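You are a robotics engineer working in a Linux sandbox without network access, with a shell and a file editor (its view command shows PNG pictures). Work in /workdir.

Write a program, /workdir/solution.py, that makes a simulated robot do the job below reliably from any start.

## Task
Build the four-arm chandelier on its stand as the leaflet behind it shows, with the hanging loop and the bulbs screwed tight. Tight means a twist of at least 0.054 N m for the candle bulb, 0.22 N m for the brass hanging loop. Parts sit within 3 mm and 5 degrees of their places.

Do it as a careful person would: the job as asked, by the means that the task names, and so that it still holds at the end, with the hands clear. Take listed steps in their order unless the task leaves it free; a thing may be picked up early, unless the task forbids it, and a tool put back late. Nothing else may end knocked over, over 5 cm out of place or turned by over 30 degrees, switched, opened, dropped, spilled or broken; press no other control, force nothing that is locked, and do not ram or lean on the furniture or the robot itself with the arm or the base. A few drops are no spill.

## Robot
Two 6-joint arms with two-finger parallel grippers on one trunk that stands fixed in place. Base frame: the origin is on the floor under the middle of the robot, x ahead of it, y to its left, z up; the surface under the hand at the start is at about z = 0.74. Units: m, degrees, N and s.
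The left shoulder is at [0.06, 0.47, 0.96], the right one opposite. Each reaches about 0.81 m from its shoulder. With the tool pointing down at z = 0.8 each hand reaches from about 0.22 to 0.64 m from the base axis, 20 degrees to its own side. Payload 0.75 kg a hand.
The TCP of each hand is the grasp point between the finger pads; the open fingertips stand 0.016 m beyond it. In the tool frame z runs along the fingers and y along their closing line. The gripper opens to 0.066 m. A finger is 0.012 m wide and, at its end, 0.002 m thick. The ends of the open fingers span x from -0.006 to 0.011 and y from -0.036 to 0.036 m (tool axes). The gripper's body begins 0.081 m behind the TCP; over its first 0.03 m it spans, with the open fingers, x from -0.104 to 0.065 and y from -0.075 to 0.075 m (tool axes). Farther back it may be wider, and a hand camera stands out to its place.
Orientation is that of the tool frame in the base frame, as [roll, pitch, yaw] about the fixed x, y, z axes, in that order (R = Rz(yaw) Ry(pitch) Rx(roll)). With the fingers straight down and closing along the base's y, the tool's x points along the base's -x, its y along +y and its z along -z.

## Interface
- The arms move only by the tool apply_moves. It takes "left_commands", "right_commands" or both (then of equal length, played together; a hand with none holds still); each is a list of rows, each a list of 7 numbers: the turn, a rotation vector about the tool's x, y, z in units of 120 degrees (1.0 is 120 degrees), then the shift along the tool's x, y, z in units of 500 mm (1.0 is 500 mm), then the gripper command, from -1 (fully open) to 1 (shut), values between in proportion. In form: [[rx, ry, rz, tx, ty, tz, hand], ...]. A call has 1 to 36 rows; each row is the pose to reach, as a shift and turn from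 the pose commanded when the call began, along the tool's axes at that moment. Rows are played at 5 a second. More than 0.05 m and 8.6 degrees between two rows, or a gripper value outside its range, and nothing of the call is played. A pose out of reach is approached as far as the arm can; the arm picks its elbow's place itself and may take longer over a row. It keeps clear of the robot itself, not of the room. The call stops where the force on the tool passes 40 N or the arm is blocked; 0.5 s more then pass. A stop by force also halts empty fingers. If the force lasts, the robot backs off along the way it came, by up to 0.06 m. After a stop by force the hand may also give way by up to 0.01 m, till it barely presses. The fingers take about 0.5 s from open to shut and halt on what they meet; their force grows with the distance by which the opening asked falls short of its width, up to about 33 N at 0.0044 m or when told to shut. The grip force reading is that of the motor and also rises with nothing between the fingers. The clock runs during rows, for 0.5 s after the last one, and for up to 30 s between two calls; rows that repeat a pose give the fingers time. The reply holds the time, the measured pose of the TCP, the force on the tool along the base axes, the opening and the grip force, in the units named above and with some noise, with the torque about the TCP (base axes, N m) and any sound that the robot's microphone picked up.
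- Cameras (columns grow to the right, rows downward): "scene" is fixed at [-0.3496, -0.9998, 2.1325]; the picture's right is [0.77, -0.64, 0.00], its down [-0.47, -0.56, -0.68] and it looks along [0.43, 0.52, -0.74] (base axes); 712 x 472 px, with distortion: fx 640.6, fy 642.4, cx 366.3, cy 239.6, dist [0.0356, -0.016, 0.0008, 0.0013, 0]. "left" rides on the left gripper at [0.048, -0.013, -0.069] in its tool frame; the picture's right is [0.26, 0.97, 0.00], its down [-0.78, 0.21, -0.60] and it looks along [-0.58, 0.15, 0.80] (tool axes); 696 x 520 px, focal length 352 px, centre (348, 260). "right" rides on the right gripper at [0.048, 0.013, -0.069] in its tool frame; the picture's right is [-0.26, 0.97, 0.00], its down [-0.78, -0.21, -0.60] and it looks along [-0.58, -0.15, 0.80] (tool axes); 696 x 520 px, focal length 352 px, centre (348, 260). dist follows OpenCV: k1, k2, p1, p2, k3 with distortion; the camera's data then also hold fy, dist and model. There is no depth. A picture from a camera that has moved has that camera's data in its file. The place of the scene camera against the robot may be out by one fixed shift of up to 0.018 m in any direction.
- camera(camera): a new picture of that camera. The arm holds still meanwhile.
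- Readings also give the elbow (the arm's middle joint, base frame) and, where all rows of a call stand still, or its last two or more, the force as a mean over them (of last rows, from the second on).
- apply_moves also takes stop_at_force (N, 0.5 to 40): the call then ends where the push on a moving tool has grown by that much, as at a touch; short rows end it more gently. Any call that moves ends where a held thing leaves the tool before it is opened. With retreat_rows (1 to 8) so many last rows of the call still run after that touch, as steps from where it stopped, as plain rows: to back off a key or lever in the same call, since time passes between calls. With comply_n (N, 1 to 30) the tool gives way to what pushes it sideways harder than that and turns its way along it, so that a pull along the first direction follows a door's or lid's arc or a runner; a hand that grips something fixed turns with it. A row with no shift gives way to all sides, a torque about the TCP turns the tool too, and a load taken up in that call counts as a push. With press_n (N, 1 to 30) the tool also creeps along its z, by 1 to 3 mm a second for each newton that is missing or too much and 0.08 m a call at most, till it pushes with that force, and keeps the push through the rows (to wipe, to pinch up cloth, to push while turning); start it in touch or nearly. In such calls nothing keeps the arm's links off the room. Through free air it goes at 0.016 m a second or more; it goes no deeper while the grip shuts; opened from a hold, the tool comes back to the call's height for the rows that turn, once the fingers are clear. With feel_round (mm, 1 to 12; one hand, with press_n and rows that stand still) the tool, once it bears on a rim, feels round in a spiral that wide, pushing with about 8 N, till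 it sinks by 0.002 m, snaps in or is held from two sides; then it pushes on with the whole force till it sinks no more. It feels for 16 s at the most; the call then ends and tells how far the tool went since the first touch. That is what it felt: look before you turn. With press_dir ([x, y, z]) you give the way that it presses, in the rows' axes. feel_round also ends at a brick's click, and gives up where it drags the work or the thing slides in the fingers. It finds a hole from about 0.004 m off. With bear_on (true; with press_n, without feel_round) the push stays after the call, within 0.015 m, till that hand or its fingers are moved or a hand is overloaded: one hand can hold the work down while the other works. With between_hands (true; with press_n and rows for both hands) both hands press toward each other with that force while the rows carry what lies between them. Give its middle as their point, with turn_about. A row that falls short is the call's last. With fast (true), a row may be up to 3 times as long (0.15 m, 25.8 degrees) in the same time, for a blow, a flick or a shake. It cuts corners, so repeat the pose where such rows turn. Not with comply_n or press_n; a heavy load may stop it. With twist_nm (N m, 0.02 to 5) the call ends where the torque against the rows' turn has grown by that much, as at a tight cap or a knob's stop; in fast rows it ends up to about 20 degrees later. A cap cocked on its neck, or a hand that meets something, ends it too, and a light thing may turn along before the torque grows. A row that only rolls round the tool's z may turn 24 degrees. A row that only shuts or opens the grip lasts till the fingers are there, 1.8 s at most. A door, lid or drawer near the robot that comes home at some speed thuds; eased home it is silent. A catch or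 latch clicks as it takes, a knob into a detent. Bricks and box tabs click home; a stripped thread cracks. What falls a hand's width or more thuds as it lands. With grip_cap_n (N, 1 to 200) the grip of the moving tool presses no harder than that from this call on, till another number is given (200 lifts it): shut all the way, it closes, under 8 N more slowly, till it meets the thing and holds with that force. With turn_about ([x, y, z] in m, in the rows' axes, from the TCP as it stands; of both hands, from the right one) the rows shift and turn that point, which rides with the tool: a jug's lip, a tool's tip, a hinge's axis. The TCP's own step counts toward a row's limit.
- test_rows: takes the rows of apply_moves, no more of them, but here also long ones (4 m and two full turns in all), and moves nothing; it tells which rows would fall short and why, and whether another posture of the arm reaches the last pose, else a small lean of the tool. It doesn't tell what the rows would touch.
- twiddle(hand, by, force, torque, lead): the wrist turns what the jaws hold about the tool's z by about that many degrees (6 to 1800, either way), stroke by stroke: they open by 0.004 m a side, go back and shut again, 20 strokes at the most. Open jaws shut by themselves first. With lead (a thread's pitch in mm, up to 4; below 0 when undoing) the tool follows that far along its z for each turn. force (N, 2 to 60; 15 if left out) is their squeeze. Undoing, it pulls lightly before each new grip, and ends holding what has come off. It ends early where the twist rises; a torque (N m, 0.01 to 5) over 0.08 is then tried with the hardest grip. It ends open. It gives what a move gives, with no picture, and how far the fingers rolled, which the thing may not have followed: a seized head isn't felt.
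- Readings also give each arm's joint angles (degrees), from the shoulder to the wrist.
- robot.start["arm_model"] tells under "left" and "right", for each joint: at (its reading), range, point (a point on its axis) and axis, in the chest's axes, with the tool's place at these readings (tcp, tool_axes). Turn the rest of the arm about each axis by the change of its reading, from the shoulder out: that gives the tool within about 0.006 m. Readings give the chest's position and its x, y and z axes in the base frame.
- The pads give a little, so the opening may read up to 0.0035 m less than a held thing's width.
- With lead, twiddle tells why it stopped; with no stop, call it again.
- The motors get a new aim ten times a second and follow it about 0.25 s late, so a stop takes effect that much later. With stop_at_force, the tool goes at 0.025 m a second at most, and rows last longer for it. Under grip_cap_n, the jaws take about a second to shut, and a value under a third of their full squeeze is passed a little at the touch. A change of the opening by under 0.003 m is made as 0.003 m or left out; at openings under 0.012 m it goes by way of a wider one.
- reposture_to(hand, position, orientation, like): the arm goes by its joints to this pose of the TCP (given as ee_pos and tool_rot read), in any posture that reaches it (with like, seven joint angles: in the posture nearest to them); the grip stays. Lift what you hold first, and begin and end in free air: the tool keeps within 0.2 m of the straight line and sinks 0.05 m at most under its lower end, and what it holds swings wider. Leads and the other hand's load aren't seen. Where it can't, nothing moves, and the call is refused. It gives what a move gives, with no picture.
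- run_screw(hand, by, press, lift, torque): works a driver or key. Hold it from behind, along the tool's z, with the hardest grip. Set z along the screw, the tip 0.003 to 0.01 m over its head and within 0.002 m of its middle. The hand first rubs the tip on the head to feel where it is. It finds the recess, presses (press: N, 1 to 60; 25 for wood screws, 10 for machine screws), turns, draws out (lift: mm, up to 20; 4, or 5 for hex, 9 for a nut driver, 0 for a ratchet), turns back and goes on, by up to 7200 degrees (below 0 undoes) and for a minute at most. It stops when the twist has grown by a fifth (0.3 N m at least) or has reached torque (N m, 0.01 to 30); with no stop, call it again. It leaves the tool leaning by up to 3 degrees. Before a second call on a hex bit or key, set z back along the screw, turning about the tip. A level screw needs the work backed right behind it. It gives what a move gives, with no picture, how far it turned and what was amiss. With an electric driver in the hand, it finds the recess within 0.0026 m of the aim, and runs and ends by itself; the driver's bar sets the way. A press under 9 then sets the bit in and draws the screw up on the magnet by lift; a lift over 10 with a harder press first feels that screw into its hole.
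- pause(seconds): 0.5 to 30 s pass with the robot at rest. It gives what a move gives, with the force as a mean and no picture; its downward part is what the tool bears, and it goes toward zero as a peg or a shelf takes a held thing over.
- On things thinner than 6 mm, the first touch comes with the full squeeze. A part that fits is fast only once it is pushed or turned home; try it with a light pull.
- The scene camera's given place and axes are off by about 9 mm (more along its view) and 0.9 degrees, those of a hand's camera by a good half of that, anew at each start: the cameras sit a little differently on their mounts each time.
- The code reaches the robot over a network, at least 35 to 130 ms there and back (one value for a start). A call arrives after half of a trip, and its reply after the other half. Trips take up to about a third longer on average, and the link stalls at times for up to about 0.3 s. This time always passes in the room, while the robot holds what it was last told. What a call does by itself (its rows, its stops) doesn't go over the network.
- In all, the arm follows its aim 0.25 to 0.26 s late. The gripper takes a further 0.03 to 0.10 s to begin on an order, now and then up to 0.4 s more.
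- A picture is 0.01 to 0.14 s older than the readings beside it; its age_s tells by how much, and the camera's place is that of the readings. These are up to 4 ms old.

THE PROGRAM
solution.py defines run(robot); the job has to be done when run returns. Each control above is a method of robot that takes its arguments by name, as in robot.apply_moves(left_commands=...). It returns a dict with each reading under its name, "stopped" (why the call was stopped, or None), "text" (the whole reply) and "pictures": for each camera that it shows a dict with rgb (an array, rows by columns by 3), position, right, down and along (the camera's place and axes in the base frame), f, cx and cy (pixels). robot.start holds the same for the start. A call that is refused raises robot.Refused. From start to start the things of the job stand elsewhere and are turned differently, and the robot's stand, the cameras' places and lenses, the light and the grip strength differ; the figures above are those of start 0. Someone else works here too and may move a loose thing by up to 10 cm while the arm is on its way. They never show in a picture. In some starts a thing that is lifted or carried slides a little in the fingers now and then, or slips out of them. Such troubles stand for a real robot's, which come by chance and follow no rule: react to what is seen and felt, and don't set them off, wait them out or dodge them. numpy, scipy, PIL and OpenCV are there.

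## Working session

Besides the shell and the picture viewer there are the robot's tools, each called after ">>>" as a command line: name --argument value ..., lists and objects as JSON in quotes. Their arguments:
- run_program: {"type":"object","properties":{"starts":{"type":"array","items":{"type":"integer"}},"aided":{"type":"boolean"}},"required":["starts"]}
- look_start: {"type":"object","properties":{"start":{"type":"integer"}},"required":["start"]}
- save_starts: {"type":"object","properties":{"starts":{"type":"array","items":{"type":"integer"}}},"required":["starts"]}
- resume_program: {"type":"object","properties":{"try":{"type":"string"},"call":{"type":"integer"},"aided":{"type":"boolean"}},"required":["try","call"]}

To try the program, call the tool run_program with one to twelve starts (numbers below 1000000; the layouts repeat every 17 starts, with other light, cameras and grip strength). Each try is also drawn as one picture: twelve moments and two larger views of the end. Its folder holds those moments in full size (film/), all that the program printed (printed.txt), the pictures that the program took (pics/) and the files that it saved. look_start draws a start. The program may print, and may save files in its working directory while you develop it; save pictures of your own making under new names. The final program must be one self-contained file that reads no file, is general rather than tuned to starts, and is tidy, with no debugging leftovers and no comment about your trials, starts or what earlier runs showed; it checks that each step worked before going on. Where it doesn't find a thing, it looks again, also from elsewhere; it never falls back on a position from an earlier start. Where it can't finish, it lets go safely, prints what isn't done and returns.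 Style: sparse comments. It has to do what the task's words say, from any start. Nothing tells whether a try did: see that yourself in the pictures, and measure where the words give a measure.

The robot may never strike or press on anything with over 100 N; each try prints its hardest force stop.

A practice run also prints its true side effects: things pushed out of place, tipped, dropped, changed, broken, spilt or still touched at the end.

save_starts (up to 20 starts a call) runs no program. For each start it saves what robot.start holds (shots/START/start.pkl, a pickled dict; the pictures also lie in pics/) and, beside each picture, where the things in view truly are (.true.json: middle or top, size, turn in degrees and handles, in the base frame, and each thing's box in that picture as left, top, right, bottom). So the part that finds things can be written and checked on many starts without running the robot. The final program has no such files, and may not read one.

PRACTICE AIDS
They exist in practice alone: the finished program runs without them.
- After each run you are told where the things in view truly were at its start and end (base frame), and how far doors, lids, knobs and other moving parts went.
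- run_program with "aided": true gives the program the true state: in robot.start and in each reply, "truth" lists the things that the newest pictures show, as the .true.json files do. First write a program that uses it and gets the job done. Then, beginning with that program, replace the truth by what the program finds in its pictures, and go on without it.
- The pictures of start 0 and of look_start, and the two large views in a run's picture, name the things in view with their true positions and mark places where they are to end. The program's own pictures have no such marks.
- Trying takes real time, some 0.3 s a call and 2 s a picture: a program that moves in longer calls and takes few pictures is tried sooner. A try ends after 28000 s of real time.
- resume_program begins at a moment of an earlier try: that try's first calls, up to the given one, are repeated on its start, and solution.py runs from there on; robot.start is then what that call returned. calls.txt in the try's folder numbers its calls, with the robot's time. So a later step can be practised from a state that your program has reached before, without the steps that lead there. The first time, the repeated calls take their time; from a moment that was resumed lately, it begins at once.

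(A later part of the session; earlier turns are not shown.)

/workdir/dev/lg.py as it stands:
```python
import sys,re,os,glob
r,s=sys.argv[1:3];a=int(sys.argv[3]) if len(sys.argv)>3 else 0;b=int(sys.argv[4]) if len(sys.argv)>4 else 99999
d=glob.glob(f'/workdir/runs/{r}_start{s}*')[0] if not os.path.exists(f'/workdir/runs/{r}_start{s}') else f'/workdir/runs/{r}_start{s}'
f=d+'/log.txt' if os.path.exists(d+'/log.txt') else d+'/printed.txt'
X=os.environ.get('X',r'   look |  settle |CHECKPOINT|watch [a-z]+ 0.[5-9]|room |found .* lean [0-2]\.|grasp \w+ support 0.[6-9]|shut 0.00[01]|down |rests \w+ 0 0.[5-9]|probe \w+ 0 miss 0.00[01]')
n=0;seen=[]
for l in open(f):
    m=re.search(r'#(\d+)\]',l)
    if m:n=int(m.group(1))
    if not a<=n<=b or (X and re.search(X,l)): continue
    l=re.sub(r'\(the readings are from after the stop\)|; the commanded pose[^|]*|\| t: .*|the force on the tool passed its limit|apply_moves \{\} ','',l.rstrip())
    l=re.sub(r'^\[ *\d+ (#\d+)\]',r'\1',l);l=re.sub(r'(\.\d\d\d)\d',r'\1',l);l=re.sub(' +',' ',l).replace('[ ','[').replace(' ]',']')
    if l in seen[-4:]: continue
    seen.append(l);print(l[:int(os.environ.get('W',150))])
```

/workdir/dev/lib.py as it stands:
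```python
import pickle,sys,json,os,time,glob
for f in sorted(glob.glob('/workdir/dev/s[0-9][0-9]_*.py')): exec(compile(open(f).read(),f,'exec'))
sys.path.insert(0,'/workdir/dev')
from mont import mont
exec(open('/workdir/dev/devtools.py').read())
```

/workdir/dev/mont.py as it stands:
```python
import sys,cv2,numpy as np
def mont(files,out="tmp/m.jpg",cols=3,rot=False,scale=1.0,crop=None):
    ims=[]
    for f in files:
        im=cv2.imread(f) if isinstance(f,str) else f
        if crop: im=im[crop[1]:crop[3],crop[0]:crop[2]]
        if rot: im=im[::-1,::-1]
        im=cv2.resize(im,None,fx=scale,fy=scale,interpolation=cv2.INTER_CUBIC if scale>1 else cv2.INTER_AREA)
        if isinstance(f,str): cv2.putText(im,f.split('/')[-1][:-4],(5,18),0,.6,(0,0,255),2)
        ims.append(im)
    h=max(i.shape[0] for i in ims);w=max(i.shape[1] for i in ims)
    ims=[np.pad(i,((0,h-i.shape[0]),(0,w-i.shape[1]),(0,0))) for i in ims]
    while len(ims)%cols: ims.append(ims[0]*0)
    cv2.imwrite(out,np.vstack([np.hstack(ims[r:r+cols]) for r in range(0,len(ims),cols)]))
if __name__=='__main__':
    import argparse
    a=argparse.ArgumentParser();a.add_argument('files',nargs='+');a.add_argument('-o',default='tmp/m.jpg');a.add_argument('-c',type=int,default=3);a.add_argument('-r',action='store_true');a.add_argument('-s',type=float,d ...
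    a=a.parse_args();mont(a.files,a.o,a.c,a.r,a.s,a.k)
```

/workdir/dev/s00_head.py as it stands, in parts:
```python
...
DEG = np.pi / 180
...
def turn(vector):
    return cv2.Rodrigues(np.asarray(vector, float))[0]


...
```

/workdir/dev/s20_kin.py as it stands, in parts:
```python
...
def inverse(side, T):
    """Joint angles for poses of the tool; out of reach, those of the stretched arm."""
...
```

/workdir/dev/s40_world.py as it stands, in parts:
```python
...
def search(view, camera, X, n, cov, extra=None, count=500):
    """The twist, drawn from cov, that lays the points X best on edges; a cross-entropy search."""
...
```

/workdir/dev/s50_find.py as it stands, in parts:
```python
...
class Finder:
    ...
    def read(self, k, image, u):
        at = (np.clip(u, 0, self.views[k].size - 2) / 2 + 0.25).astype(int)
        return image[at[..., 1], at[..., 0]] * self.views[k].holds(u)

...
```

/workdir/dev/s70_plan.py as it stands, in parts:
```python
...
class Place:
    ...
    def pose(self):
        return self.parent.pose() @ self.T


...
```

View /workdir/tmp/m.jpg

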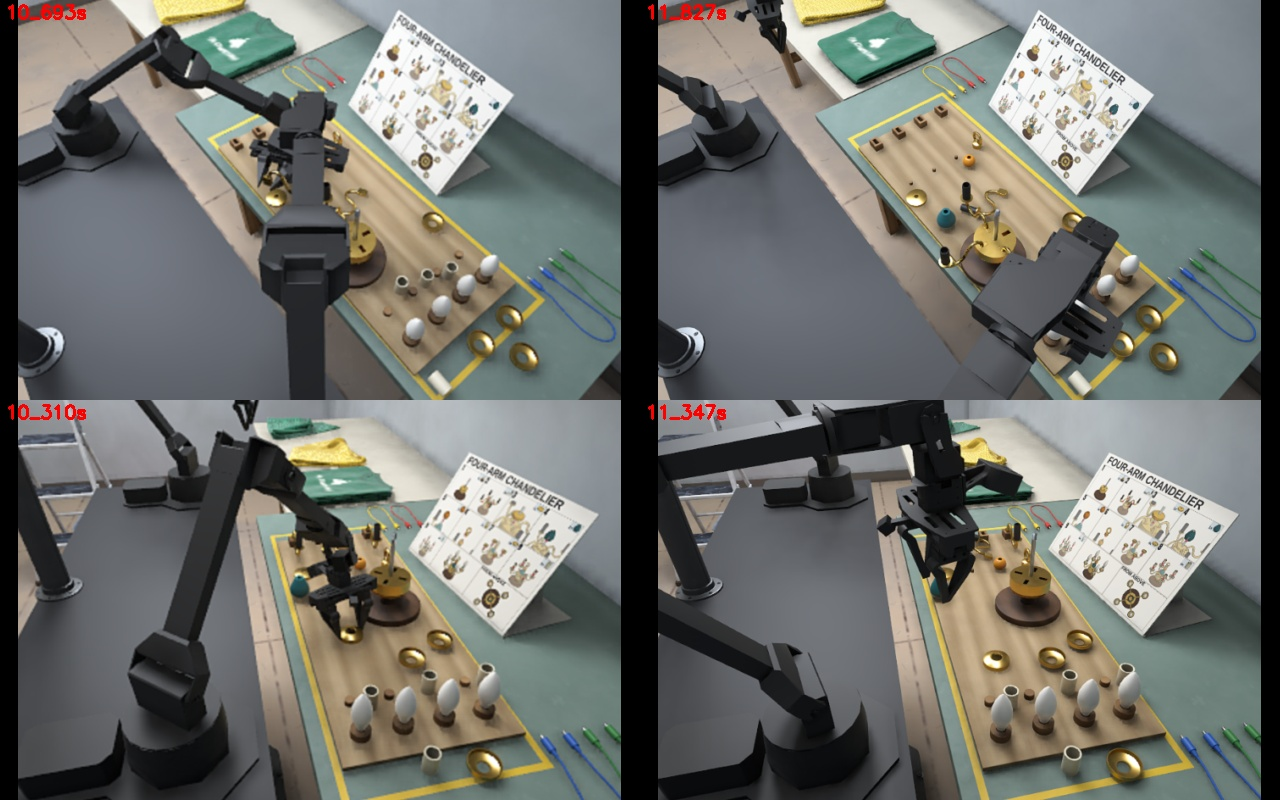

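```bash
cd /workdir; python dev/lg.py 023 8 28 400 | head -70; cat > tmp/c2.py <<'EOF'
import pickle,sys,numpy as np
L=pickle.load(open(f'/workdir/runs/{sys.argv[1]}/log.pkl','rb'))
for n,name,kw,r in L:
    if int(sys.argv[2])<=n<=int(sys.argv[3]):
        s=kw.get('camera') or kw.get('hand') or ('left' if 'left_commands' in kw else 'right')
        if name=='camera': print(n,name,s);continue
        print(n,name[:5],s,len(kw.get(s+'_commands',[])),np.round(r[s+'_ee_pos'],4),np.round(r[s+'_joint angles'],1).tolist(),'F',r[s+'_ft_force'],'M',r[s+'_wrist_torque'],'w',r[s+'_width'],(r['stopped'] or '')[:40],r.get('sound') or '')
EOF
python tmp/c2.py 023_start8 303 310
```

```text
#28 found pan [0.321 -0.107 0.753] lean 11.700 yaw -3 score 0.720
#28 found sleeve [0.345 -0.465 0.755] lean 92.200 yaw -1 score 0.750
#28 berth [0.389 -0.185 0.752] from [0.53 -0.056 0.752] cost 2.492
#28 plan pan right cost 3.451 take 0.003 grip 3 put
#30 grasp pan support 0.500 moved [1.1 2.5 0.4 0. 1.3 -0.8]
#36 deliver pan right 3.451 put
#38 watch: poor 0.393
#43 plan pan right cost 3.443 take 0.000 grip 4 put
#51 deliver pan right 3.446 put
#57 drag 0.147 right 14.889 turn 41.131 yaw to be 85.872
#63 shut 0.005 width 0.019 for 0.009
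Trying again: the body was not gripped well.
#71 berth [0.389 -0.185 0.752] from [0.53 -0.056 0.752] cost 1.682
#71 drag 0.119 right 14.817 turn 41.220 yaw to be 85.866
#79 shut 0.004 width 0.009 for 0.009
#81 lag [-0.001 -0.005 -0.]
#90 plan arm left cost 1.630 take 0.630 grip 21 fit
#98 shut 0.003 width 0.017 for 0.018
#100 deliver arm left 1.004 fit
#109 probe arm 0 miss 0.004 depth 0.005
#113 rests arm 0 0.135 [0. 0. 0. 0. 0. 0.]
#115 rests arm 1 0.184 [0. 0. 0. 0. 0. 0.]
#117 rests arm 2 0.088 [0. 0. 0. 0. 0. 0.]
Trying again: the arm does not sit right.
#117 plan arm left cost 1.628 take 0.313 grip 17 fit
#125 deliver arm left 1.314 fit
#135 probe arm 0 miss 0.003 depth 0.012
#139 plan arm left cost 1.257 take 0.248 grip 21 fit
#148 deliver arm left 0.966 fit
#158 probe arm 0 miss 0.003 depth 0.007
#162 rests arm 0 0.234 [0. 0. 0. 0. 0. 0.]
#164 rests arm 1 0.206 [0. 0. 0. 0. 0. 0.]
#167 rests arm 2 0.074 [0. 0. 0. 0. 0. 0.]
Trying again: the arm does not sit right.
#167 plan arm left cost 2.992 take 0.992 grip 80 meet
#178 deliver arm left 2.000 meet
#178 meet 0.266 [0.315 -0.067 0.809] 2.215
#181 plan arm right cost 0.008 take 0.008 grip 19 fit
#191 shut 0.002 width 0.017 for 0.018
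#195 deliver arm right 0.000 fit
#214 found arm [0.494 -0.112 0.761] lean 96.600 yaw 175 score 0.480
#214 MISSING arm
#220 MISSING arm
#226 MISSING arm
#252 plan arm right cost 4.034 take 0.034 grip 135 meet
#252 plan arm right cost 0.683 take 0.433 grip 59 fit
#254 grasp arm support 0.155 moved [0. -0. 0. 0. 0. -0.]
Trying again: the arm is not where it was.
#254 plan arm right cost 4.034 take 0.034 grip 135 meet
#256 grasp arm support 0.593 moved [-2.2 -2.8 0. -0. -0. -0.7]
#264 deliver arm right 4.000 meet
#264 meet 2.934 [0.285 0.087 0.84] 31.449
Trying again: there is no free way.
#264 meet 2.951 [0.482 -0.057 0.935] 3.691
#266 watch arm 0.455 [-0.2 -0. -0.1 -0.1 0.2 0.1]
#266 plan arm left cost 7.936 take 0.530 grip 29 put
#268 grasp arm support 0.580 moved [0.2 0.4 0.4 -0.9 0.1 1.1]
#273 shut 0.003 width 0.017 for 0.018
#277 deliver arm left 7.404 put
#291 rests arm 0 0.205 [0. 0. 0. 0. 0. 0.]
#293 rests arm 1 0.112 [0. 0. 0. 0. 0. 0.]
#295 rests arm 2 0.107 [0. 0. 0. 0. 0. 0.]
#301 found arm [0.552 0.301 0.76] lean 88.200 yaw -93 score 0.440
#301 MISSING arm
#307 STOP stopped in row 22 (right hand): at 57 N 
Trying again: the hand was stopped on its way.
#307 plan arm left cost 2.002 take 0.002 grip 134 meet
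#311 grasp arm support 0.588 moved [2.2 0.7 0.1 0.1 -0.1 -0.1]
#317 watch arm 0.411 [-0. -0.2 -1.8 0.7 0.5 -0.7]
#317 deliver arm left 2.000 meet
303 apply right 10 [ 0.2539 -0.6199  0.9394] [-30.6, -9.0, 0.0, 125.2, -9.1, 75.0, -27.6] F [1.0, 1.2, 5.8] M [0.2, 0.22, -0.15] w 0.0658  
304 camera right
305 apply right 21 [ 0.3185 -0.491   0.9716] [7.1, -15.4, 0.0, 125.1, -16.1, 72.8, 111.6] F [2.9, -0.9, -5.7] M [0.01, 0.16, -0.04] w 0.0658  
306 camera right
307 apply right 34 [ 0.2769 -0.6195  0.9345] [-37.1, -8.4, 0.0, 124.6, 3.6, 69.9, -36.9] F [-0.5, 0.7, 2.8] M [0.19, 0.24, -0.02] w 0.0574 stopped in row 22 (right hand): the forc 
308 repos right 0 [ 0.2772 -0.619   0.9345] [-36.9, -8.4, 0.0, 124.6, 3.5, 69.9, -36.7] F [4.4, -2.4, -1.2] M [-0.15, -0.01, 0.01] w 0.0581  
309 apply right 10 [ 0.2538 -0.4198  1.0619] [15.9, -31.3, 0.0, 118.6, -1.4, 91.2, 1.3] F [1.4, -1.4, -8.1] M [0.2, -0.29, 0.03] w 0.0661  
310 apply left 14 [0.5484 0.3048 0.8105] [18.9, 43.9, 0.0, 70.7, -0.7, 67.7, 15.7] F [-16.7, 6.4, 2.7] M [0.1, 0.33, -0.02] w 0.028  
```

```bash
cd /workdir; python dev/mont.py runs/023_start8/v_{254,304,306}.jpg runs/023_start11/v_{69,74}.jpg runs/023_start8/v_20.jpg -c 3 -s 0.7 2>&1 | tail -1; ls runs/023_start11/v_[67]?.jpg;  cat > tmp/c3.py <<'EOF'
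exec(open('/workdir/dev/lib.py').read())
for run,N in (('023_start8',307),('023_start8',378),('023_start1',126),('023_start11',71)):
    L=pickle.load(open(f'/workdir/runs/{run}/log.pkl','rb'))
    i=next(i for i,e in enumerate(L) if e[0]==N);kw,r=L[i][2:]
    p=next(e[3] for e in L[i-1::-1] if 'right_ee_pos' in e[3])
    T0=pose(p['right_ee_pos'],Rotation.from_euler('xyz',p['right_tool_rot'],degrees=True).as_matrix())
    import re
    k=int(re.search(r'row (\d+)',r['stopped']).group(1))
    print(run,N,r['right_ee_pos'],r['right_ft_force'])
    for j,row in enumerate(kw['right_commands']):
        if k-5<=j<=k+1:
            T=T0@pose(np.array(row[3:6])*.5,turn(np.array(row[:3])*120*DEG));print('  ',j+1,T[:3,3],inverse('right',T).round(0))
EOF
python tmp/c3.py
```

```text
runs/023_start11/v_60.jpg
runs/023_start11/v_62.jpg
runs/023_start11/v_70.jpg
runs/023_start11/v_78.jpg
023_start8 307 [0.2769, -0.6195, 0.9345] [-0.5, 0.7, 2.8]
   18 [ 0.281 -0.621  0.928] [-33.  -7. 124.  -2.  69. -22.]
   19 [ 0.276 -0.629  0.926] [-36.  -6. 124.  -1.  69. -30.]
   20 [ 0.272 -0.636  0.924] [-38.  -6. 124.  -0.  68. -37.]
   21 [ 0.268 -0.643  0.922] [-40.  -5. 124.   1.  68. -45.]
   22 [ 0.263 -0.65   0.92 ] [-43.  -5. 124.   2.  68. -53.]
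   23 [ 0.258 -0.657  0.919] [-45.  -5. 124.   2.  68. -60.]
   24 [ 0.253 -0.664  0.917] [-47.  -4. 124.   3.  68. -68.]
023_start8 378 [0.3019, -0.6219, 0.9098] [-2.7, 4.6, 2.0]
   13 [ 0.3   -0.64   0.908] [-32.   1. 120.  -5.  67.  38.]
   14 [ 0.295 -0.644  0.908] [-34.   0. 120.  -4.  67.  31.]
   15 [ 0.291 -0.648  0.908] [-35.   0. 121.  -3.  67.  23.]
   16 [ 0.287 -0.652  0.908] [-37.   0. 121.  -3.  67.  15.]
   17 [ 0.282 -0.656  0.908] [-39.   0. 121.  -2.  67.   7.]
   18 [ 0.278 -0.659  0.908] [-40.  -0. 121.  -1.  67.  -0.]
   19 [ 0.274 -0.663  0.908] [-42.  -0. 121.  -1.  67.  -8.]
023_start1 126 [0.4195, -0.5785, 0.7568] [-6.8, 1.8, 0.1]
   23 [ 0.426 -0.592  0.766] [-11.  31. 110. -21.  46. -48.]
   24 [ 0.406 -0.589  0.746] [-11.  33. 111. -20.  45. -49.]
   25 [ 0.39  -0.586  0.731] [-11.  34. 113. -20.  45. -50.]
   26 [ 0.382 -0.581  0.724] [-11.  35. 114. -20.  45. -50.]
   27 [ 0.382 -0.581  0.724] [-11.  35. 114. -20.  45. -50.]
023_start11 71 [0.3508, -0.627, 0.7536] [-0.9, 0.1, 9.6]
   14 [ 0.335 -0.615  0.784] [-24.  25. 116.  -8.  56. -18.]
   15 [ 0.34  -0.633  0.763] [-26.  28. 115.  -8.  52. -19.]
   16 [ 0.345 -0.64   0.742] [-27.  32. 114.  -8.  48. -18.]
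   17 [ 0.348 -0.64   0.731] [-27.  34. 114.  -8.  46. -17.]
   18 [ 0.348 -0.64   0.731] [-27.  34. 114.  -8.  46. -17.]
```

```bash
cd /workdir; python dev/mont.py runs/023_start8/v_{254,304,306}.jpg runs/023_start11/v_{60,62,70}.jpg -c 3 -s 0.7; python dev/lg.py 023 11 28 130
```

```text
#28 found pan [0.337 -0.27 0.767] lean 178.600 yaw 9 score 0.550
#28 found sleeve [0.382 -0.515 0.754] lean 89.800 yaw -1 score 0.750
#28 found sleeve [0.47 -0.528 0.753] lean 88.800 yaw -3 score 0.740
#28 berth [0.412 -0.217 0.752] from [0.539 -0.114 0.752] cost 2.234
#28 plan pan right cost 3.459 take 0.000 grip 4 put
#36 deliver pan right 3.461 put
#43 plan pan right cost 3.361 take 0.000 grip 4 put
#53 deliver pan right 3.363 put
#60 plan pan right cost 14.470 take 0.045 grip 13 put
#62 grasp pan support 0.536 moved [-1.5 5.1 -0. -0. -0.1 0.]
#70 watch pan 0.403 [-0.7 0.4 2.8 -0.3 -0.4 0.9]
#70 deliver pan right 14.433 put
#71 STOP stopped in row 18 (right hand): at 48 N 
Trying again: the hand was stopped on its way.
#71 deliver pan right 14.577 put
#73 STOP stopped in row 4 (right hand): at 40 N 
#73 deliver pan right 14.078 put
#75 STOP stopped in row 4 (right hand): at 40 N 
Trying again: the hand was stopped on its way.
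#75 drag 0.060 right 14.702 turn 36.438 yaw to be 80.653
#78 grasp body support 0.084 moved [-0. 0. 0. -0. 0. 0.]
Trying again: the body is not where it was.
#84 MISSING body
#90 MISSING body
#102 MISSING body
#114 found body [0.563 -0.119 0.759] lean 11.300 yaw 54 score 0.470
#114 berth [0.412 -0.217 0.752] from [0.563 -0.119 0.759] cost 1.484
#114 deliver pan right 14.349 put
#117 watch pan 0.433 [-0.2 0. 0. 0.1 -1.2 0.3]
#123 rests pan 1 0.705 [2.8 0.2 4.8 -1.5 -1.2 0.]
#125 rests pan 2 0.716 [2.7 0.5 4.5 1. 0.9 -0.][ WARN:0@0.014] global loadsave.cpp:275 findDecoder imread_('runs/023_start8/v_304.jpg'): can't open/read file: check file path/integrity
Traceback (most recent call last):
  File "/workdir/dev/mont.py", line 18, in <module>
    a=a.parse_args();mont(a.files,a.o,a.c,a.r,a.s,a.k)
                     ~~~~^^^^^^^^^^^^^^^^^^^^^^^^^^^^^
  File "/workdir/dev/mont.py", line 8, in mont
    im=cv2.resize(im,None,fx=scale,fy=scale,interpolation=cv2.INTER_CUBIC if scale>1 else cv2.INTER_AREA)
cv2.error: OpenCV(4.12.0) /io/opencv/modules/imgproc/src/resize.cpp:4208: error: (-215:Assertion failed) !ssize.empty() in function 'resize'
```

View /workdir/tmp/m.jpg

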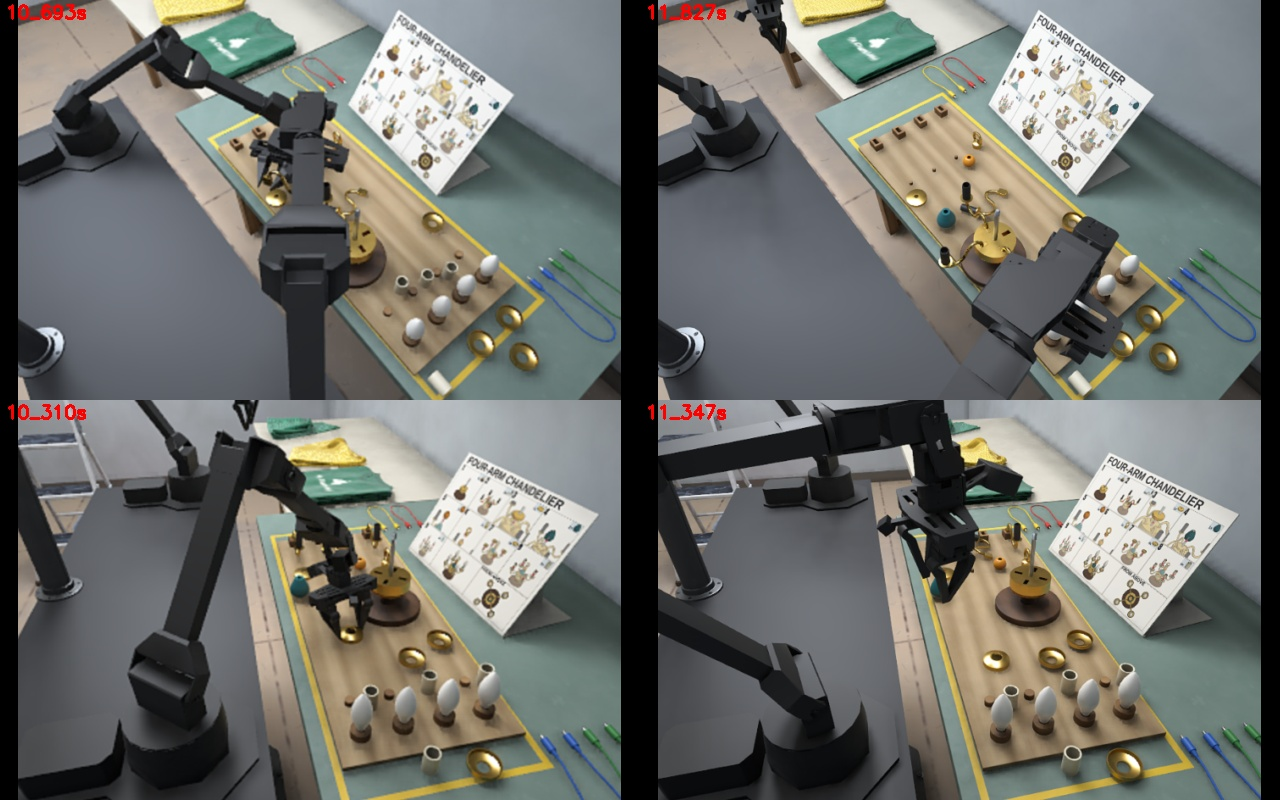

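```bash
cd /workdir; W=130 python dev/lg.py 023 2 28 800 | grep -v "deliver\|plan.*fit" | head -110
```

```text
#28 found sleeve [0.601 -0.461 0.752] lean 89.200 yaw -1 score 0.760
#28 found sleeve [0.686 -0.461 0.753] lean 87.700 yaw 6 score 0.680
#28 berth [0.434 -0.228 0.752] from [0.591 -0.069 0.752] cost 4.638
#28 plan pan right cost 3.331 take 0.000 grip 4 put
#41 drag 0.480 right 29.870 turn -4.347 yaw to be 77.915
#50 lag [-0.001 -0.005 -0.]
#59 plan pan right cost 3.547 take 0.245 grip 6 put
#67 shut 0.002 width 0.051 for 0.054
#76 plan arm left cost 2.991 take 0.991 grip 101 meet
#86 meet 0.279 [0.35 -0.026 0.814] 2.019
#95 shut 0.003 width 0.017 for 0.018
#109 probe arm 0 miss 0.003 depth 0.009
#113 plan arm left cost 2.984 take 0.984 grip 101 meet
#122 meet 0.214 [0.259 -0.024 0.798] 1.766
#124 STOP None 
Trying again: the hand was stopped on its way.
#124 meet 0.237 [0.237 -0.048 0.808] 0.832
#126 STOP None 
#126 meet 0.246 [0.341 -0.082 0.796] 3.195
#128 STOP None 
Trying again: the hand was stopped on its way.
#128 meet 0.229 [0.347 0.062 0.802] 1.711
#157 rests arm 0 0.375 [-0.3 -0.5 0.3 0.3 -0.3 0.9]
#157 plan arm left cost 2.984 take 0.984 grip 80 meet
#167 meet 0.222 [0.293 -0.017 0.802] 1.287
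#193 plan arm left cost 7.341 take 0.264 grip 17 put
#201 shut 0.003 width 0.017 for 0.018
#216 plan arm left cost 2.979 take 0.979 grip 80 meet
#225 meet 0.263 [0.372 0.101 0.805] 3.007
#268 plan baluster left cost 3.228 take 0.058 grip 10 put
#301 probe baluster 0 miss 0.003 depth 0.014
#305 plan bead left cost 3.479 take 0.259 grip 4 put
#323 rests bead 1 0.977 [0.4 -3.5 7.5 0.3 0.9 0.]
#325 rests bead 2 0.972 [6.2 1. 4.5 0.2 1.2 0.]
#334 grasp bead support 0.572 moved [-0.6 -0.1 0.1 0.1 0.1 0.]
#338 shut 0.005 width 0.043 for 0.033
Trying again: the bead was not gripped well.
#348 grasp bead support 0.535 moved [-0.2 0.4 0. 0.2 0. -0.]
#355 shut 0.002 width 0.032 for 0.033
#372 plan loop left cost 4.695 take 0.598 grip 19 put
#380 shut 0.002 width 0.036 for 0.036
#390 rests loop 1 0.855 [0.9 -2.3 3.9 -1.2 -0.8 -0.3]
#392 rests loop 2 0.839 [2.1 -2.8 1.8 0.5 -0. -0.8]
#406 shut 0.002 width 0.004 for 0.007
#426 stroke 0 turned 458.504 twist 0.098 free True z 0.976
#430 stroke 1 turned 637.765 twist -0.011 free True z 0.976
#434 stroke 2 turned 817.023 twist 0.089 free True z 0.977
#438 stroke 3 turned 996.172 twist 0.068 free True z 0.977
#442 stroke 4 turned 1175.244 twist 0.099 free True z 0.976
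#446 stroke 5 turned 1354.451 twist 0.059 free True z 0.976
#450 stroke 6 turned 1533.409 twist 0.068 free True z 0.976
#454 stroke 7 turned 1712.788 twist 0.040 free True z 0.975
#458 STOP apply_moves {'twist_nm': 0.12} stopped in row 12 (right hand): the torque grew by the amount asked
#458 stroke 8 turned 1814.730 twist -0.181 free False z 0.975
#459 step 0.210 lag 2.026 q5 82.581 0.004 [0.435 -0.225 0.975]
#460 step 0.298 lag 2.243 q5 87.363 0.004 [0.435 -0.225 0.975]
#461 step 0.309 lag 2.091 q5 92.515 0.004 [0.435 -0.225 0.975]
#462 step 0.368 lag 2.508 q5 97.099 0.004 [0.435 -0.225 0.975]
#463 step 0.420 lag 2.916 q5 101.690 0.004 [0.435 -0.225 0.975]
#464 step 0.551 lag 3.025 q5 106.582 0.004 [0.435 -0.225 0.975]
#490 rests pan 0 0.371 [-0.4 -0.6 -1.1 0.3 -0.3 -0.]
#511 rests pan 0 0.469 [-0.3 -0.1 -0.4 0.3 0.4 0.]
#540 shut 0.002 width 0.053 for 0.054
#584 shut 0.004 width 0.025 for 0.027
#599 rests sleeve 0 0.378 [-0. 0.1 0.1 -0.3 -0.1 -0.]
#618 probe sleeve 0 miss 0.004 depth 0.010
#669 stroke 0 turned 584.761 twist 0.019 free True z 0.941
#673 stroke 1 turned 897.185 twist 0.037 free True z 0.940
#677 STOP apply_moves {'twist_nm': 0.06} stopped in row 20 (right hand): the torque grew by the amount asked
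#677 stroke 2 turned 1082.137 twist -0.180 free False z 0.941
#678 step 0.380 lag 2.161 q5 35.931 0.033 [0.314 -0.238 0.942]
#679 step 0.460 lag 2.271 q5 43.821 0.033 [0.313 -0.237 0.942]
#682 rests bulb 0 0.105 [0. 0. 0. 0. 0. 0.]
#685 rests bulb 1 0.915 [-0.5 -3.4 1.6 0.7 -0.7 -0.]
#687 rests bulb 2 0.841 [-0.2 -2.2 1. 2.5 -0.3 0.]
Trying again: the bulb does not sit right.
Trying again: the body is not where it was.
#702 MISSING bulb
#721 regrip width 0.000
Trying again: the bulb does not get tight.
#746 regrip width 0.000
#756 shut 0.002 width 0.033 for 0.035
#767 probe bulb 0 miss 0.002 depth 0.007
#775 regrip width 0.000
Trying again: the bulb does not get tight.
#783 found bulb [0.384 -0.334 0.766] lean 85.900 yaw 64 score 0.590
#783 MISSING bulb
#789 MISSING bulb
#795 MISSING bulb
```

```bash
cd /workdir; W=130 python dev/lg.py 023 12 28 800 | grep -v "deliver\|plan.*fit" | tail -62; python tmp/c2.py 023_start12 668 675
```

```text
#28 berth [0.372 -0.176 0.752] from [0.487 -0.084 0.752] cost 1.857
#28 plan pan right cost 3.441 take 0.000 grip 4 put
#42 plan pan right cost 3.487 take 0.062 grip 5 put
#55 drag 0.060 right 14.803 turn -21.489 yaw to be -1.669
#62 shut 0.004 width 0.009 for 0.009
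#63 lag [-0.005 -0.004 -0.]
#94 probe arm 0 miss 0.003 depth 0.017
#98 rests arm 0 0.471 [0.1 0.1 0.1 -0.4 -0. 0.5]
#123 rests arm 0 0.352 [-0.2 -0.1 0.3 0.2 -0.8 -0.]
#123 plan arm left cost 2.985 take 0.985 grip 101 meet
#131 meet 0.329 [0.386 0.069 0.832] 0.484
#160 plan arm left cost 2.986 take 0.986 grip 101 meet
#169 meet 0.264 [0.478 0.028 0.803] 3.494
#173 grasp arm support 0.558 moved [-0.2 -1.2 1.9 -1.1 -0.6 0.7]
#205 shut 0.002 width 0.052 for 0.052
#258 probe bead 0 miss 0.002 depth 0.012
#262 plan loop left cost 3.262 take 0.054 grip 15 put
#308 stroke 0 turned 449.167 twist 0.013 free True z 0.980
#312 stroke 1 turned 628.714 twist 0.008 free True z 0.980
#316 stroke 2 turned 807.063 twist 0.049 free True z 0.980
#320 stroke 3 turned 986.396 twist 0.098 free True z 0.980
#324 stroke 4 turned 1165.888 twist 0.029 free True z 0.980
#328 stroke 5 turned 1344.719 twist 0.035 free True z 0.980
#332 stroke 6 turned 1523.867 twist 0.048 free True z 0.980
#336 stroke 7 turned 1702.676 twist 0.017 free True z 0.980
#340 STOP apply_moves {'twist_nm': 0.12} stopped in row 14 (right hand): the torque grew by the amount asked
#340 stroke 8 turned 1825.183 twist -0.090 free False z 0.980
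#341 step 0.300 lag 1.787 q5 103.788 0.005 [0.375 -0.175 0.98]
#342 step 0.368 lag 2.049 q5 108.527 0.005 [0.375 -0.175 0.98]
#343 step 0.450 lag 2.194 q5 113.381 0.005 [0.375 -0.175 0.98]
#344 step 0.496 lag 2.632 q5 117.943 0.005 [0.375 -0.175 0.98]
#392 rests pan 0 0.496 [0.1 0.5 -0.2 0.3 0.6 0.]
#415 rests pan 0 0.463 [0.2 -0.2 -0.3 -0.3 0.1 0.]
#435 rests pan 0 0.487 [0. -0.2 -0.5 -0.3 0.1 -0.]
#519 probe sleeve 0 miss 0.005 depth 0.013
#549 stroke 0 turned 584.136 twist 0.041 free True z 0.935
#553 stroke 1 turned 896.484 twist 0.070 free True z 0.936
#557 STOP apply_moves {'twist_nm': 0.06} stopped in row 20 (right hand): the torque grew by the amount asked
#557 stroke 2 turned 1083.684 twist -0.138 free False z 0.938
#558 step 0.466 lag 2.401 q5 37.754 0.033 [0.333 -0.063 0.938]
#559 step 0.372 lag 1.780 q5 46.376 0.033 [0.333 -0.063 0.938]
#587 stroke 0 turned 592.231 twist -0.000 free True z 0.934
#591 stroke 1 turned 904.312 twist 0.074 free True z 0.932
#595 STOP apply_moves {'twist_nm': 0.06} stopped in row 18 (right hand): the torque grew by the amount asked
#595 stroke 2 turned 1073.711 twist -0.199 free False z 0.932
#596 step 0.194 lag 1.737 q5 20.792 0.032 [0.263 -0.216 0.932]
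#597 step 0.407 lag 2.336 q5 28.194 0.032 [0.263 -0.215 0.933]
#600 rests bulb 0 0.393 [0.1 -0.3 0.7 0.3 -0.8 -0.]
#622 stroke 0 turned 584.043 twist 0.011 free True z 0.938
#626 stroke 1 turned 896.790 twist 0.017 free True z 0.939
#630 STOP apply_moves {'twist_nm': 0.06} stopped in row 20 (right hand): the torque grew by the amount asked
#630 stroke 2 turned 1081.580 twist -0.137 free False z 0.940
#631 step 0.526 lag 2.945 q5 34.776 0.033 [0.416 -0.287 0.94]
#642 shut 0.002 width 0.033 for 0.035
#654 probe bulb 0 miss 0.007 depth 0.008
#665 stroke 0 turned 592.488 twist 0.003 free True z 0.926
#669 stroke 1 turned 904.781 twist 0.075 free True z 0.923
#673 STOP apply_moves {'twist_nm': 0.06} stopped in row 19 (right hand): the torque grew by the amount asked
#673 stroke 2 turned 1083.108 twist -0.120 free False z 0.922
#674 step 0.528 lag 2.610 q5 28.818 0.029 [0.489 -0.134 0.923]
The chandelier is built.
#679 cpu 150.160
668 apply right 2 [ 0.4913 -0.1243  0.9304] [36.7, 44.8, 0.0, 45.5, 5.5, 90.1, -154.7] F [6.3, 5.2, 3.6] M [-0.19, 0.31, 0.02] w 0.0305  
669 apply right 32 [ 0.491  -0.1236  0.9275] [36.7, 45.0, 0.0, 45.7, 5.7, 89.8, 157.6] F [9.2, 7.0, 2.2] M [-0.01, 0.05, 0.08] w 0.0305  
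670 apply right 2 [ 0.4905 -0.1243  0.927 ] [36.7, 45.0, 0.0, 45.8, 5.7, 89.9, 158.1] F [-2.1, -1.5, -1.4] M [0.06, -0.11, -0.01] w 0.0505  
671 apply right 14 [ 0.4906 -0.1242  0.9259] [36.7, 45.0, 0.0, 46.0, 5.6, 89.6, -154.4] F [14.2, 10.3, 3.8] M [-0.25, 0.22, 0.0] w 0.0505  
672 apply right 2 [ 0.4905 -0.1244  0.9269] [36.7, 45.0, 0.0, 45.9, 5.6, 89.8, -154.9] F [-12.2, -10.3, 0.4] M [0.25, -0.37, -0.07] w 0.03  
673 apply right 32 [ 0.4903 -0.1248  0.9269] [36.6, 45.0, 0.0, 45.8, 5.9, 90.1, 23.4] F [-6.8, -5.5, 0.0] M [0.0, 0.02, -0.12] w 0.0297 stopped in row 19 (right hand): the torq 
674 apply right 4 [ 0.4915 -0.1256  0.9267] [36.6, 45.0, 0.0, 45.8, 5.4, 89.9, 28.8] F [9.2, 4.9, 2.5] M [-0.11, 0.32, 0.56] w 0.0297  
675 apply right 4 [ 0.4909 -0.1256  0.93  ] [36.6, 44.5, 0.0, 46.2, 5.5, 89.8, 28.1] F [-1.0, 0.1, -6.6] M [0.27, -0.23, -0.07] w 0.0447  
```

```bash
cd /workdir; for a in "6 28 250" "7 28 330" "16 28 200"; do echo "=== $a"; W=120 python dev/lg.py 023 $a | grep -v "deliver.*\(put\|fit\|meet\)\|plan.*put\|MISSING\|berth\|lag\|sleeve" | head -42; done
```

```text
=== 6 28 250
#28 found plate [0.273 -0.175 0.746] lean 9.800 yaw -2 score 0.610
#30 grasp plate support 0.419 moved [-1. 1.2 -0.1 -0. -0.1 0.1]
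Trying again: the plate is not where it was.
#36 found plate [0.273 -0.174 0.75] lean 20.000 yaw -3 score 0.780
#61 drag 0.060 right 14.710 turn -28.760 yaw to be 2.266
#68 shut 0.004 width 0.009 for 0.009
#78 plan arm left cost 0.046 take 0.000 grip 58 fit
Trying again: the body is not where it was.
#110 plan arm left cost 2.995 take 0.570 grip 16 fit
#129 probe arm 0 miss 0.003 depth 0.009
#133 rests arm 0 0.238 [0. 0. 0. 0. 0. 0.]
#135 rests arm 1 0.828 [0.3 0.1 -0.6 -0.2 -1.2 -0.9]
#135 plan arm left cost 2.985 take 0.985 grip 101 meet
#143 meet 0.350 [0.248 0.005 0.824] 3.629
#145 STOP None 
Trying again: the hand was stopped on its way.
#145 meet 0.261 [0.427 0.041 0.813] 1.120
#149 watch: poor 0.091
#150 watch arm 0.010 [0. -0. -0. 0. -0. 0.]
#150 plan arm right cost 0.000 take 0.000 grip 19 fit
#152 grasp arm support 0.025 moved [0. -0. -0.1 0. 0. 0.]
#157 shut 0.002 width 0.000 for 0.018
Trying again: the arm was not gripped well.
#159 meet 0.244 [0.331 0.068 0.8] 3.230
#162 watch: poor 0.000
#163 watch arm 0.000 [0. 0. -0. -0. 0. -0.]
#163 plan arm right cost 0.003 take 0.003 grip 19 fit
#165 grasp arm support 0.098 moved [-0. 0. -0. 0. -0. 0.]
Trying again: the arm was not gripped well.
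#169 meet 0.320 [0.406 0.01 0.809] 4.375
#172 watch: poor 0.000
#173 watch arm 0.000 [-0. 0. -0. 0. -0. 0.]
#173 plan arm right cost 0.014 take 0.014 grip 19 fit
#175 grasp arm support 0.073 moved [0. 0. 0. 0. 0. 0.]
Trying again: the arm was not gripped well.
#179 meet 0.290 [0.448 -0.032 0.806] 3.633
#182 watch: poor 0.000
#183 watch arm 0.000 [-0. 0. 0. -0. 0. -0.]
#183 plan arm right cost 0.015 take 0.015 grip 58 fit
#185 grasp arm support 0.098 moved [-0. -0. 0. -0. 0. -0.]
Trying again: the arm was not gripped well.
#190 meet 0.329 [0.246 0.02 0.824] 2.549
=== 7 28 330
#28 found arm [0.27 0.188 0.749] lean 4.200 yaw 63 score 0.470
#28 found plate [0.276 0.039 0.751] lean 21.800 yaw -3 score 0.880
#28 found bulb [0.416 -0.476 0.756] lean 88.600 yaw -63 score 0.740
#30 grasp bead support 0.452 moved [-1.2 0.1 0.1 0.2 0.3 -0.]
#43 rests bead 1 0.935 [0.9 -1. 3.2 0.7 0.3 -0.]
#45 rests bead 2 0.954 [2. 1.9 4.3 -1.2 0.9 0.]
#82 drag 0.060 right 14.715 turn -42.057 yaw to be 2.437
#89 shut 0.003 width 0.009 for 0.009
#100 plan arm left cost 0.335 take 0.085 grip 59 fit
#103 grasp arm support 0.598 moved [-0. -0.3 0. 0. -0.1 -1.4]
#123 plan arm left cost 1.483 take 0.274 grip 21 fit
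#142 plan arm left cost 2.999 take 0.999 grip 101 meet
#150 meet 0.245 [0.326 0.077 0.797] 3.795
#152 plan arm right cost 0.010 take 0.008 grip 58 fit
#175 rests arm 0 0.119 [0. 0. 0. 0. 0. 0.]
#177 rests arm 1 0.125 [0. 0. 0. 0. 0. 0.]
#179 rests arm 2 0.199 [0. 0. 0. 0. 0. 0.]
Trying again: the arm does not sit right.
#179 plan arm left cost 2.993 take 0.993 grip 80 meet
#188 meet 0.301 [0.345 0.098 0.821] 1.533
#190 plan arm right cost 0.001 take 0.001 grip 19 fit
=== 16 28 200
#28 found plate [0.28 0.124 0.758] lean 7.700 yaw -2 score 0.620
#54 drag 0.061 right 14.852 turn 23.236 yaw to be 94.730
#61 shut 0.004 width 0.009 for 0.009
#97 plan arm left cost 0.047 take 0.047 grip 58 fit
Trying again: the body is not where it was.
#127 rests arm 0 0 [0. 0. 0. 0. 0. 0.]
#129 rests arm 1 0.728 [-0.5 -0.1 12.7 -7.4 9.9 -0.7]
#131 rests arm 2 0.625 [-2.6 -0.6 3. -7.2 7.9 -1.2]
Trying again: the arm does not sit right.
#131 plan arm left cost 0.001 take 0.001 grip 19 fit
#151 rests arm 0 0.265 [0. 0. 0. 0. 0. 0.]
#153 rests arm 1 0.113 [0. 0. 0. 0. 0. 0.]
#155 rests arm 2 0.160 [0. 0. 0. 0. 0. 0.]
Trying again: the arm does not sit right.
#155 plan arm left cost 0.001 take 0.001 grip 19 fit
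#175 rests arm 0 0.243 [0. 0. 0. 0. 0. 0.]
#177 rests arm 1 0.313 [-0.4 -0.6 3.9 7.9 2.1 -1.3]
#179 rests arm 2 0.084 [0. 0. 0. 0. 0. 0.]
Trying again: the arm does not sit right.
#179 plan arm left cost 0.000 take 0.000 grip 19 fit
#193 watch: poor 0.359
#199 probe arm 0 miss 0.002 depth 0.005
```

```bash
cd /workdir; X='CHECKPOINT' W=170 python dev/lg.py 023 16 54 131 | cut -c1-170 | grep -v "look \(6[6-9]\|7[0-9]\|8[0-9]\)" | head -90
```

```text
#54 look 31 left tra0.61 arm0.83 arm0.79 arm0.86 arm0.83 bea0.87 loo0.78 pan0.83 sle0.55 fin0.99 fin0.91
#54 look 44 right tra0.68 pla0.57 bal0.66 bea0.87 loo0.76 pan0.78 pan0.62 pan0.60 pan0.67 sle0.95 sle0.79 sle0.81 bul0.91 bul0.69 fin0.92 fin0.98
#54 look 33 left tra0.59 arm0.80 arm0.87 arm0.80 bea0.92 loo0.83 fin0.99 fin0.94
#54 look 46 right tra0.80 pan0.63 pan0.55 sle0.91 sle0.85 bul0.93 bul0.82 fin0.99 fin0.82
#54 look 35 left tra0.50 arm0.81 fin0.94 fin1.00
#54 look 48 right tra0.68 pan0.55 pan0.57 pan0.73 sle0.92 sle0.92 sle0.76 bul0.93 bul0.83 bul0.80 fin0.98 fin0.98
#54 look 37 left tra0.68 arm0.91 arm0.88 arm0.76 arm0.73 pla0.73 bal0.84 fin0.70 fin0.88
#54 look 50 right tra0.71 pan0.65 pan0.55 pan0.72 sle0.81 sle0.89 sle0.88 bul0.92 bul0.97 bul0.96 bul0.89 fin1.00 fin0.85
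#54 look 39 left tra0.56 arm0.84 arm0.83 bea0.92 loo0.81 pan0.74 fin0.99 fin0.99
#54 look 52 right tra0.70 arm0.33 bea0.32 loo0.43 pan0.66 sle0.75 fin0.99 fin0.98
#54 look 41 left tra0.55 arm0.77 arm0.76 arm0.75 arm0.77 pla0.66 bal0.77 bea0.86 loo0.91 pan0.74 fin0.98 fin0.99
#54 look 54 right tra0.66 bea0.82 loo0.84 pan0.65 pan0.47 pan0.71 sle0.77 sle0.84 bul0.95 bul0.85 bul0.82 fin0.97 fin0.97
#54 look 31 left tra0.62 arm0.83 arm0.79 arm0.86 arm0.86 bea0.86 loo0.77 pan0.83 sle0.57 fin0.99 fin0.91
#54 look 44 right tra0.72 bod0.68 pla0.50 bal0.70 bea0.86 loo0.75 pan0.79 pan0.64 pan0.60 pan0.66 sle0.94 sle0.82 sle0.84 bul0.91 bul0.68 fin0.92 fin0.98
#54 look 33 left tra0.60 arm0.80 arm0.88 arm0.78 bea0.95 loo0.83 fin0.99 fin0.94
#54 look 46 right tra0.81 pan0.66 pan0.56 sle0.90 sle0.90 bul0.93 bul0.82 fin0.99 fin0.82
#54 look 35 left tra0.52 arm0.84 fin0.94 fin0.99
#54 look 48 right tra0.68 pan0.59 pan0.57 pan0.72 sle0.92 sle0.93 sle0.85 bul0.93 bul0.85 bul0.79 fin0.98 fin0.98
#54 look 37 left tra0.68 arm0.92 arm0.88 arm0.76 arm0.74 pla0.73 bal0.90 fin0.72 fin0.88
#54 look 50 right tra0.72 bod0.80 pan0.68 pan0.53 pan0.70 sle0.82 sle0.93 sle0.87 bul0.92 bul0.97 bul0.96 bul0.87 fin0.99 fin0.85
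#54 look 39 left tra0.58 arm0.86 arm0.83 bea0.93 loo0.81 pan0.74 fin0.99 fin0.99
#54 look 52 right tra0.69 arm0.33 bea0.31 loo0.55 pan0.70 sle0.68 fin0.99 fin0.98
#54 look 41 left tra0.62 bod0.13 arm0.78 arm0.76 arm0.75 arm0.77 pla0.66 bal0.78 bea0.86 loo0.91 pan0.74 fin0.98 fin0.99
#54 look 54 right tra0.69 bod0.69 bea0.84 loo0.86 pan0.66 pan0.46 pan0.72 sle0.78 sle0.85 bul0.96 bul0.81 bul0.81 fin0.97 fin0.97
#54 found body [0.335 -0.102 0.752] lean 0.200 yaw 71 score 0.480
#54 berth [0.343 -0.136 0.752] from [0.335 -0.102 0.752] cost 1.393
#54 drag 0.061 right 14.852 turn 23.236 yaw to be 94.730
#56 look 56 right tra0.78 bod0.64 bal0.91 pan0.67 pan0.34 pan0.61 sle0.81
#56 grasp body support 0.639 moved [0.2 0.4 -0. -0.1 0. -0.5]
#57 settle [0.293 -0.291 -4.83] q [-0. 0.71 -0.15 -0.17 -0.04 0.28]
#58 settle [-0.019 -0.792 -4.932] q [-0.07 0.62 -0.01 0.03 -0.12 -0.19]
#59 settle [-0.406 -0.8 -4.813] q [-0. 0.61 -0.01 -0.04 -0.03 -0.18]
#60 settle [-0.291 -0.896 -4.713] q [0.01 0.57 0.06 -0.16 -0.11 -0.08]
#61 shut 0.004 width 0.009 for 0.009
#62 lag [0.009 -0.012 -0.]
#71 found body [0.34 -0.133 0.752] lean 0.300 yaw 6 score 0.760
#71 room pan 3.436 0.007
#71 plan pan right cost 3.299 take 0.071 grip 4 put
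#73 grasp pan support 0.725 moved [-0.3 0.3 -0. -0. 0.1 0.1]
#74 settle [0.719 0.624 1.737] q [0.02 -0.2 -0.18 -0.07 0.32 0.33]
#75 settle [-0.44 -0.286 -0.84] q [-0.05 0.1 0.07 0.18 -0.12 -0.56]
#76 shut 0.001 width 0.052 for 0.054
#78 watch pan 0.717 [-1.1 -0.4 -0.1 0.6 -0.3 -0.5]
#78 deliver pan right 3.231 put
#80 watch pan 0.702 [0.2 -0. -0.1 0.1 0.5 -0.1]
#81 down pan height -0.002 drop 0
#84 rests pan 0 0.716 [-0. -0.6 -1.4 -0.2 1.3 -0.]
#84 room pan 2.088 0.011
#84 plan pan right cost 3.270 take 0.005 grip 4 put
#86 grasp pan support 0.622 moved [1.7 -0.3 -0. 0. 0.1 0.1]
#87 settle [-1.436 -1.156 -1.594] q [-0.05 0.03 0.4 0.07 -0.35 -0.61]
#88 settle [-0.219 0.244 0.21] q [0.04 0.09 -0.25 0.04 0.46 0.1]
#89 shut 0.000 width 0.053 for 0.054
#91 look 91 right tra0.63 pan0.68 pan0.70 pan0.72 sle0.79 sle0.90
#91 watch pan 0.704 [1.6 -0.2 0.6 0.3 2.2 -0.3]
#91 deliver pan right 3.267 put
#93 look 93 right tra0.58 pan0.64 pan0.73 sle0.72 bul0.70 bul0.62
#93 watch pan 0.727 [-0.1 -0. 0.2 0. -0.6 -0.]
#94 down pan height -0.001 drop 0
#97 look 97 right tra0.50 pan0.64 pan0.72 pan0.60 sle0.79 sle0.50 bul0.73 bul0.76 fin0.91 fin0.92
#97 rests pan 0 0.717 [0.7 -0.2 -0.9 0. 1.2 -0.]
#97 room pan 0.000 0.025
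#97 room baluster 0.037 0.025
#97 room sleeve 0.467 0.025
#97 room sleeve 0.000 0.025
#97 room bulb 0.000 0.025
#97 plan arm left cost 0.047 take 0.047 grip 58 fit
#100 look 100 left tra0.42 arm0.80 arm0.87 arm0.86 arm0.73 pla0.38
#100 grasp arm support 0.730 moved [-0.2 -0.2 0. -0. 0. 0.3]
#101 settle [0.255 0.025 0.942] q [-0.01 -0.14 -0.04 -0.05 0.14 -0.02]
#102 shut 0.001 width 0.018 for 0.018
#104 look 104 left tra0.47 arm0.76 arm0.77 pla0.51
#104 watch arm 0.766 [0.9 -0. -1.1 0.2 -0.1 0.1]
#104 deliver arm left 0.000 fit
#106 look 106 left tra0.71 bod0.10 arm0.74 pla0.43 bal0.88
#106 watch arm 0.742 [0. 0.1 0.1 -0.1 0.2 -0.1]
Trying again: the body is not where it was.
#112 look 108 right tra0.45 arm0.72 arm0.73 arm0.59 arm0.32 pla0.16 bal0.35 pan0.58 pan0.58 fin0.97 fin0.98
#112 look 110 right tra0.63 arm0.33 pan0.45 pan0.72 sle0.74 bul0.55 fin0.96 fin0.99
#112 look 112 right tra0.61 arm0.54 arm0.62 bea0.62 loo0.82 pan0.59 sle0.86 fin0.99 fin0.98
#112 look 108 right tra0.65 bod0.83 arm0.70 arm0.73 arm0.63 arm0.49 pan0.59 pan0.66 fin0.98 fin0.99
#112 look 110 right tra0.67 bod0.87 arm0.35 pan0.54 pan0.75 sle0.73 bul0.53 fin0.97 fin1.00
#112 look 112 right tra0.65 bod0.76 arm0.54 arm0.66 bea0.70 loo0.88 pan0.53 sle0.87 fin0.99 fin0.99
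#112 found body [0.34 -0.133 0.752] lean 0.200 yaw 6 score 0.800
#112 deliver arm left 0.000 fit
#115 look 115 left tra0.38 bod0.82 arm0.74 pla0.50 bal0.58
#115 watch arm 0.736 [-0.1 0. 0. -0. 0. -0.1]
#116 settle [0.339 -0.48 6.516] q [0.03 -0.43 -0.46 -0.06 0.5 0.04]
#117 settle [-0.249 0.582 -0.368] q [0.02 -0.02 0.1 -0.07 0.07 -0.02]
#118 look 118 left tra0.56 bod0.79 arm0.72 pla0.46 bal0.48
```

```bash
cd /workdir; python dev/mont.py runs/023_start16/v_{106,115,118,127,129,131}.jpg -c 3 -s 0.9 && X='CHECKPOINT' W=170 python dev/lg.py 023 16 118 127; python tmp/c2.py 023_start16 116 126 | cut -c1-190
```

```text
#118 look 118 left tra0.56 bod0.79 arm0.72 pla0.46 bal0.48
#118 watch arm 0.723 [0.1 0. 0. -0. 0.1 0.]
#119 settle [-0.182 -0.447 0.299] q [0.02 0.11 -0.26 0.05 0.18 0.03]
#120 settle [-0.399 0.059 -0.291] q [0.01 -0.03 0.12 0.05 -0.06 0.01]
#121 settle [0.58 -0.045 -0.779] q [-0.02 -0.02 0.19 -0.09 -0.31 -0.02]
#122 settle [-0.181 0.251 0.229] q [0.02 -0.11 0.16 -0.04 -0.06 0.02]
#123 probe arm 0 miss 0.000 depth 0.009
#124 down arm height 0.005 drop 0
#127 look 127 left tra0.72 arm0.64 pla0.25 bal0.78
#127 rests arm 0 0 [0. 0. 0. 0. 0. 0.]
116 apply left 2 [ 0.3364 -0.0111  0.9037] [58.9, 45.0, 0.0, 50.0, 3.4, 84.5, 66.2] F [15.1, -24.0, -0.1] M [0.28, 0.3, -0.05] w 0.018  
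117 apply left 2 [ 0.3368 -0.0121  0.9106] [58.9, 44.6, 0.0, 49.6, 3.4, 84.9, 66.2] F [16.0, -23.7, 0.8] M [0.32, 0.27, -0.06] w 0.018  
118 camera left
119 apply left 2 [ 0.337  -0.0114  0.9072] [59.0, 44.8, 0.0, 49.8, 3.2, 84.6, 66.3] F [-6.0, 12.5, -0.8] M [-0.24, -0.02, -0.02] w 0.018  
120 apply left 2 [ 0.3372 -0.0119  0.9078] [59.0, 44.9, 0.0, 49.6, 3.1, 84.7, 66.3] F [-12.9, 20.6, -4.5] M [-0.36, -0.08, 0.01] w 0.018  
121 apply left 2 [ 0.3362 -0.0118  0.9083] [59.0, 44.9, 0.0, 49.4, 3.3, 85.1, 66.3] F [4.9, -8.5, -0.2] M [0.27, 0.14, 0.01] w 0.018  
122 apply left 2 [ 0.337  -0.0121  0.9073] [59.0, 44.9, 0.0, 49.7, 3.2, 84.7, 66.3] F [10.0, -15.6, 1.4] M [0.24, 0.26, 0.0] w 0.018  
123 apply left 6 [ 0.3403 -0.0086  0.8961] [58.6, 44.9, 0.0, 51.7, 2.9, 82.7, 66.0] F [-2.4, 7.1, 6.3] M [-0.04, 0.01, -0.05] w 0.0184  
124 apply left 4 [ 0.3429 -0.0058  0.8883] [58.3, 45.0, 0.0, 53.0, 2.7, 81.3, 66.0] F [2.4, 5.6, 14.2] M [0.14, 0.43, -0.1] w 0.0194  
125 apply left 4 [ 0.3424 -0.0063  0.885 ] [58.3, 45.3, 0.0, 53.1, 2.7, 81.1, 66.0] F [5.3, -9.3, -0.7] M [-0.16, 0.0, 0.02] w 0.0303  
126 apply left 5 [ 3.935e-01 -7.000e-04  8.873e-01] [53.7, 52.7, 0.0, 38.8, 2.7, 87.9, 61.2] F [-11.4, 15.2, -1.5] M [-0.14, -0.11, 0.03] w 0.0303  
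```

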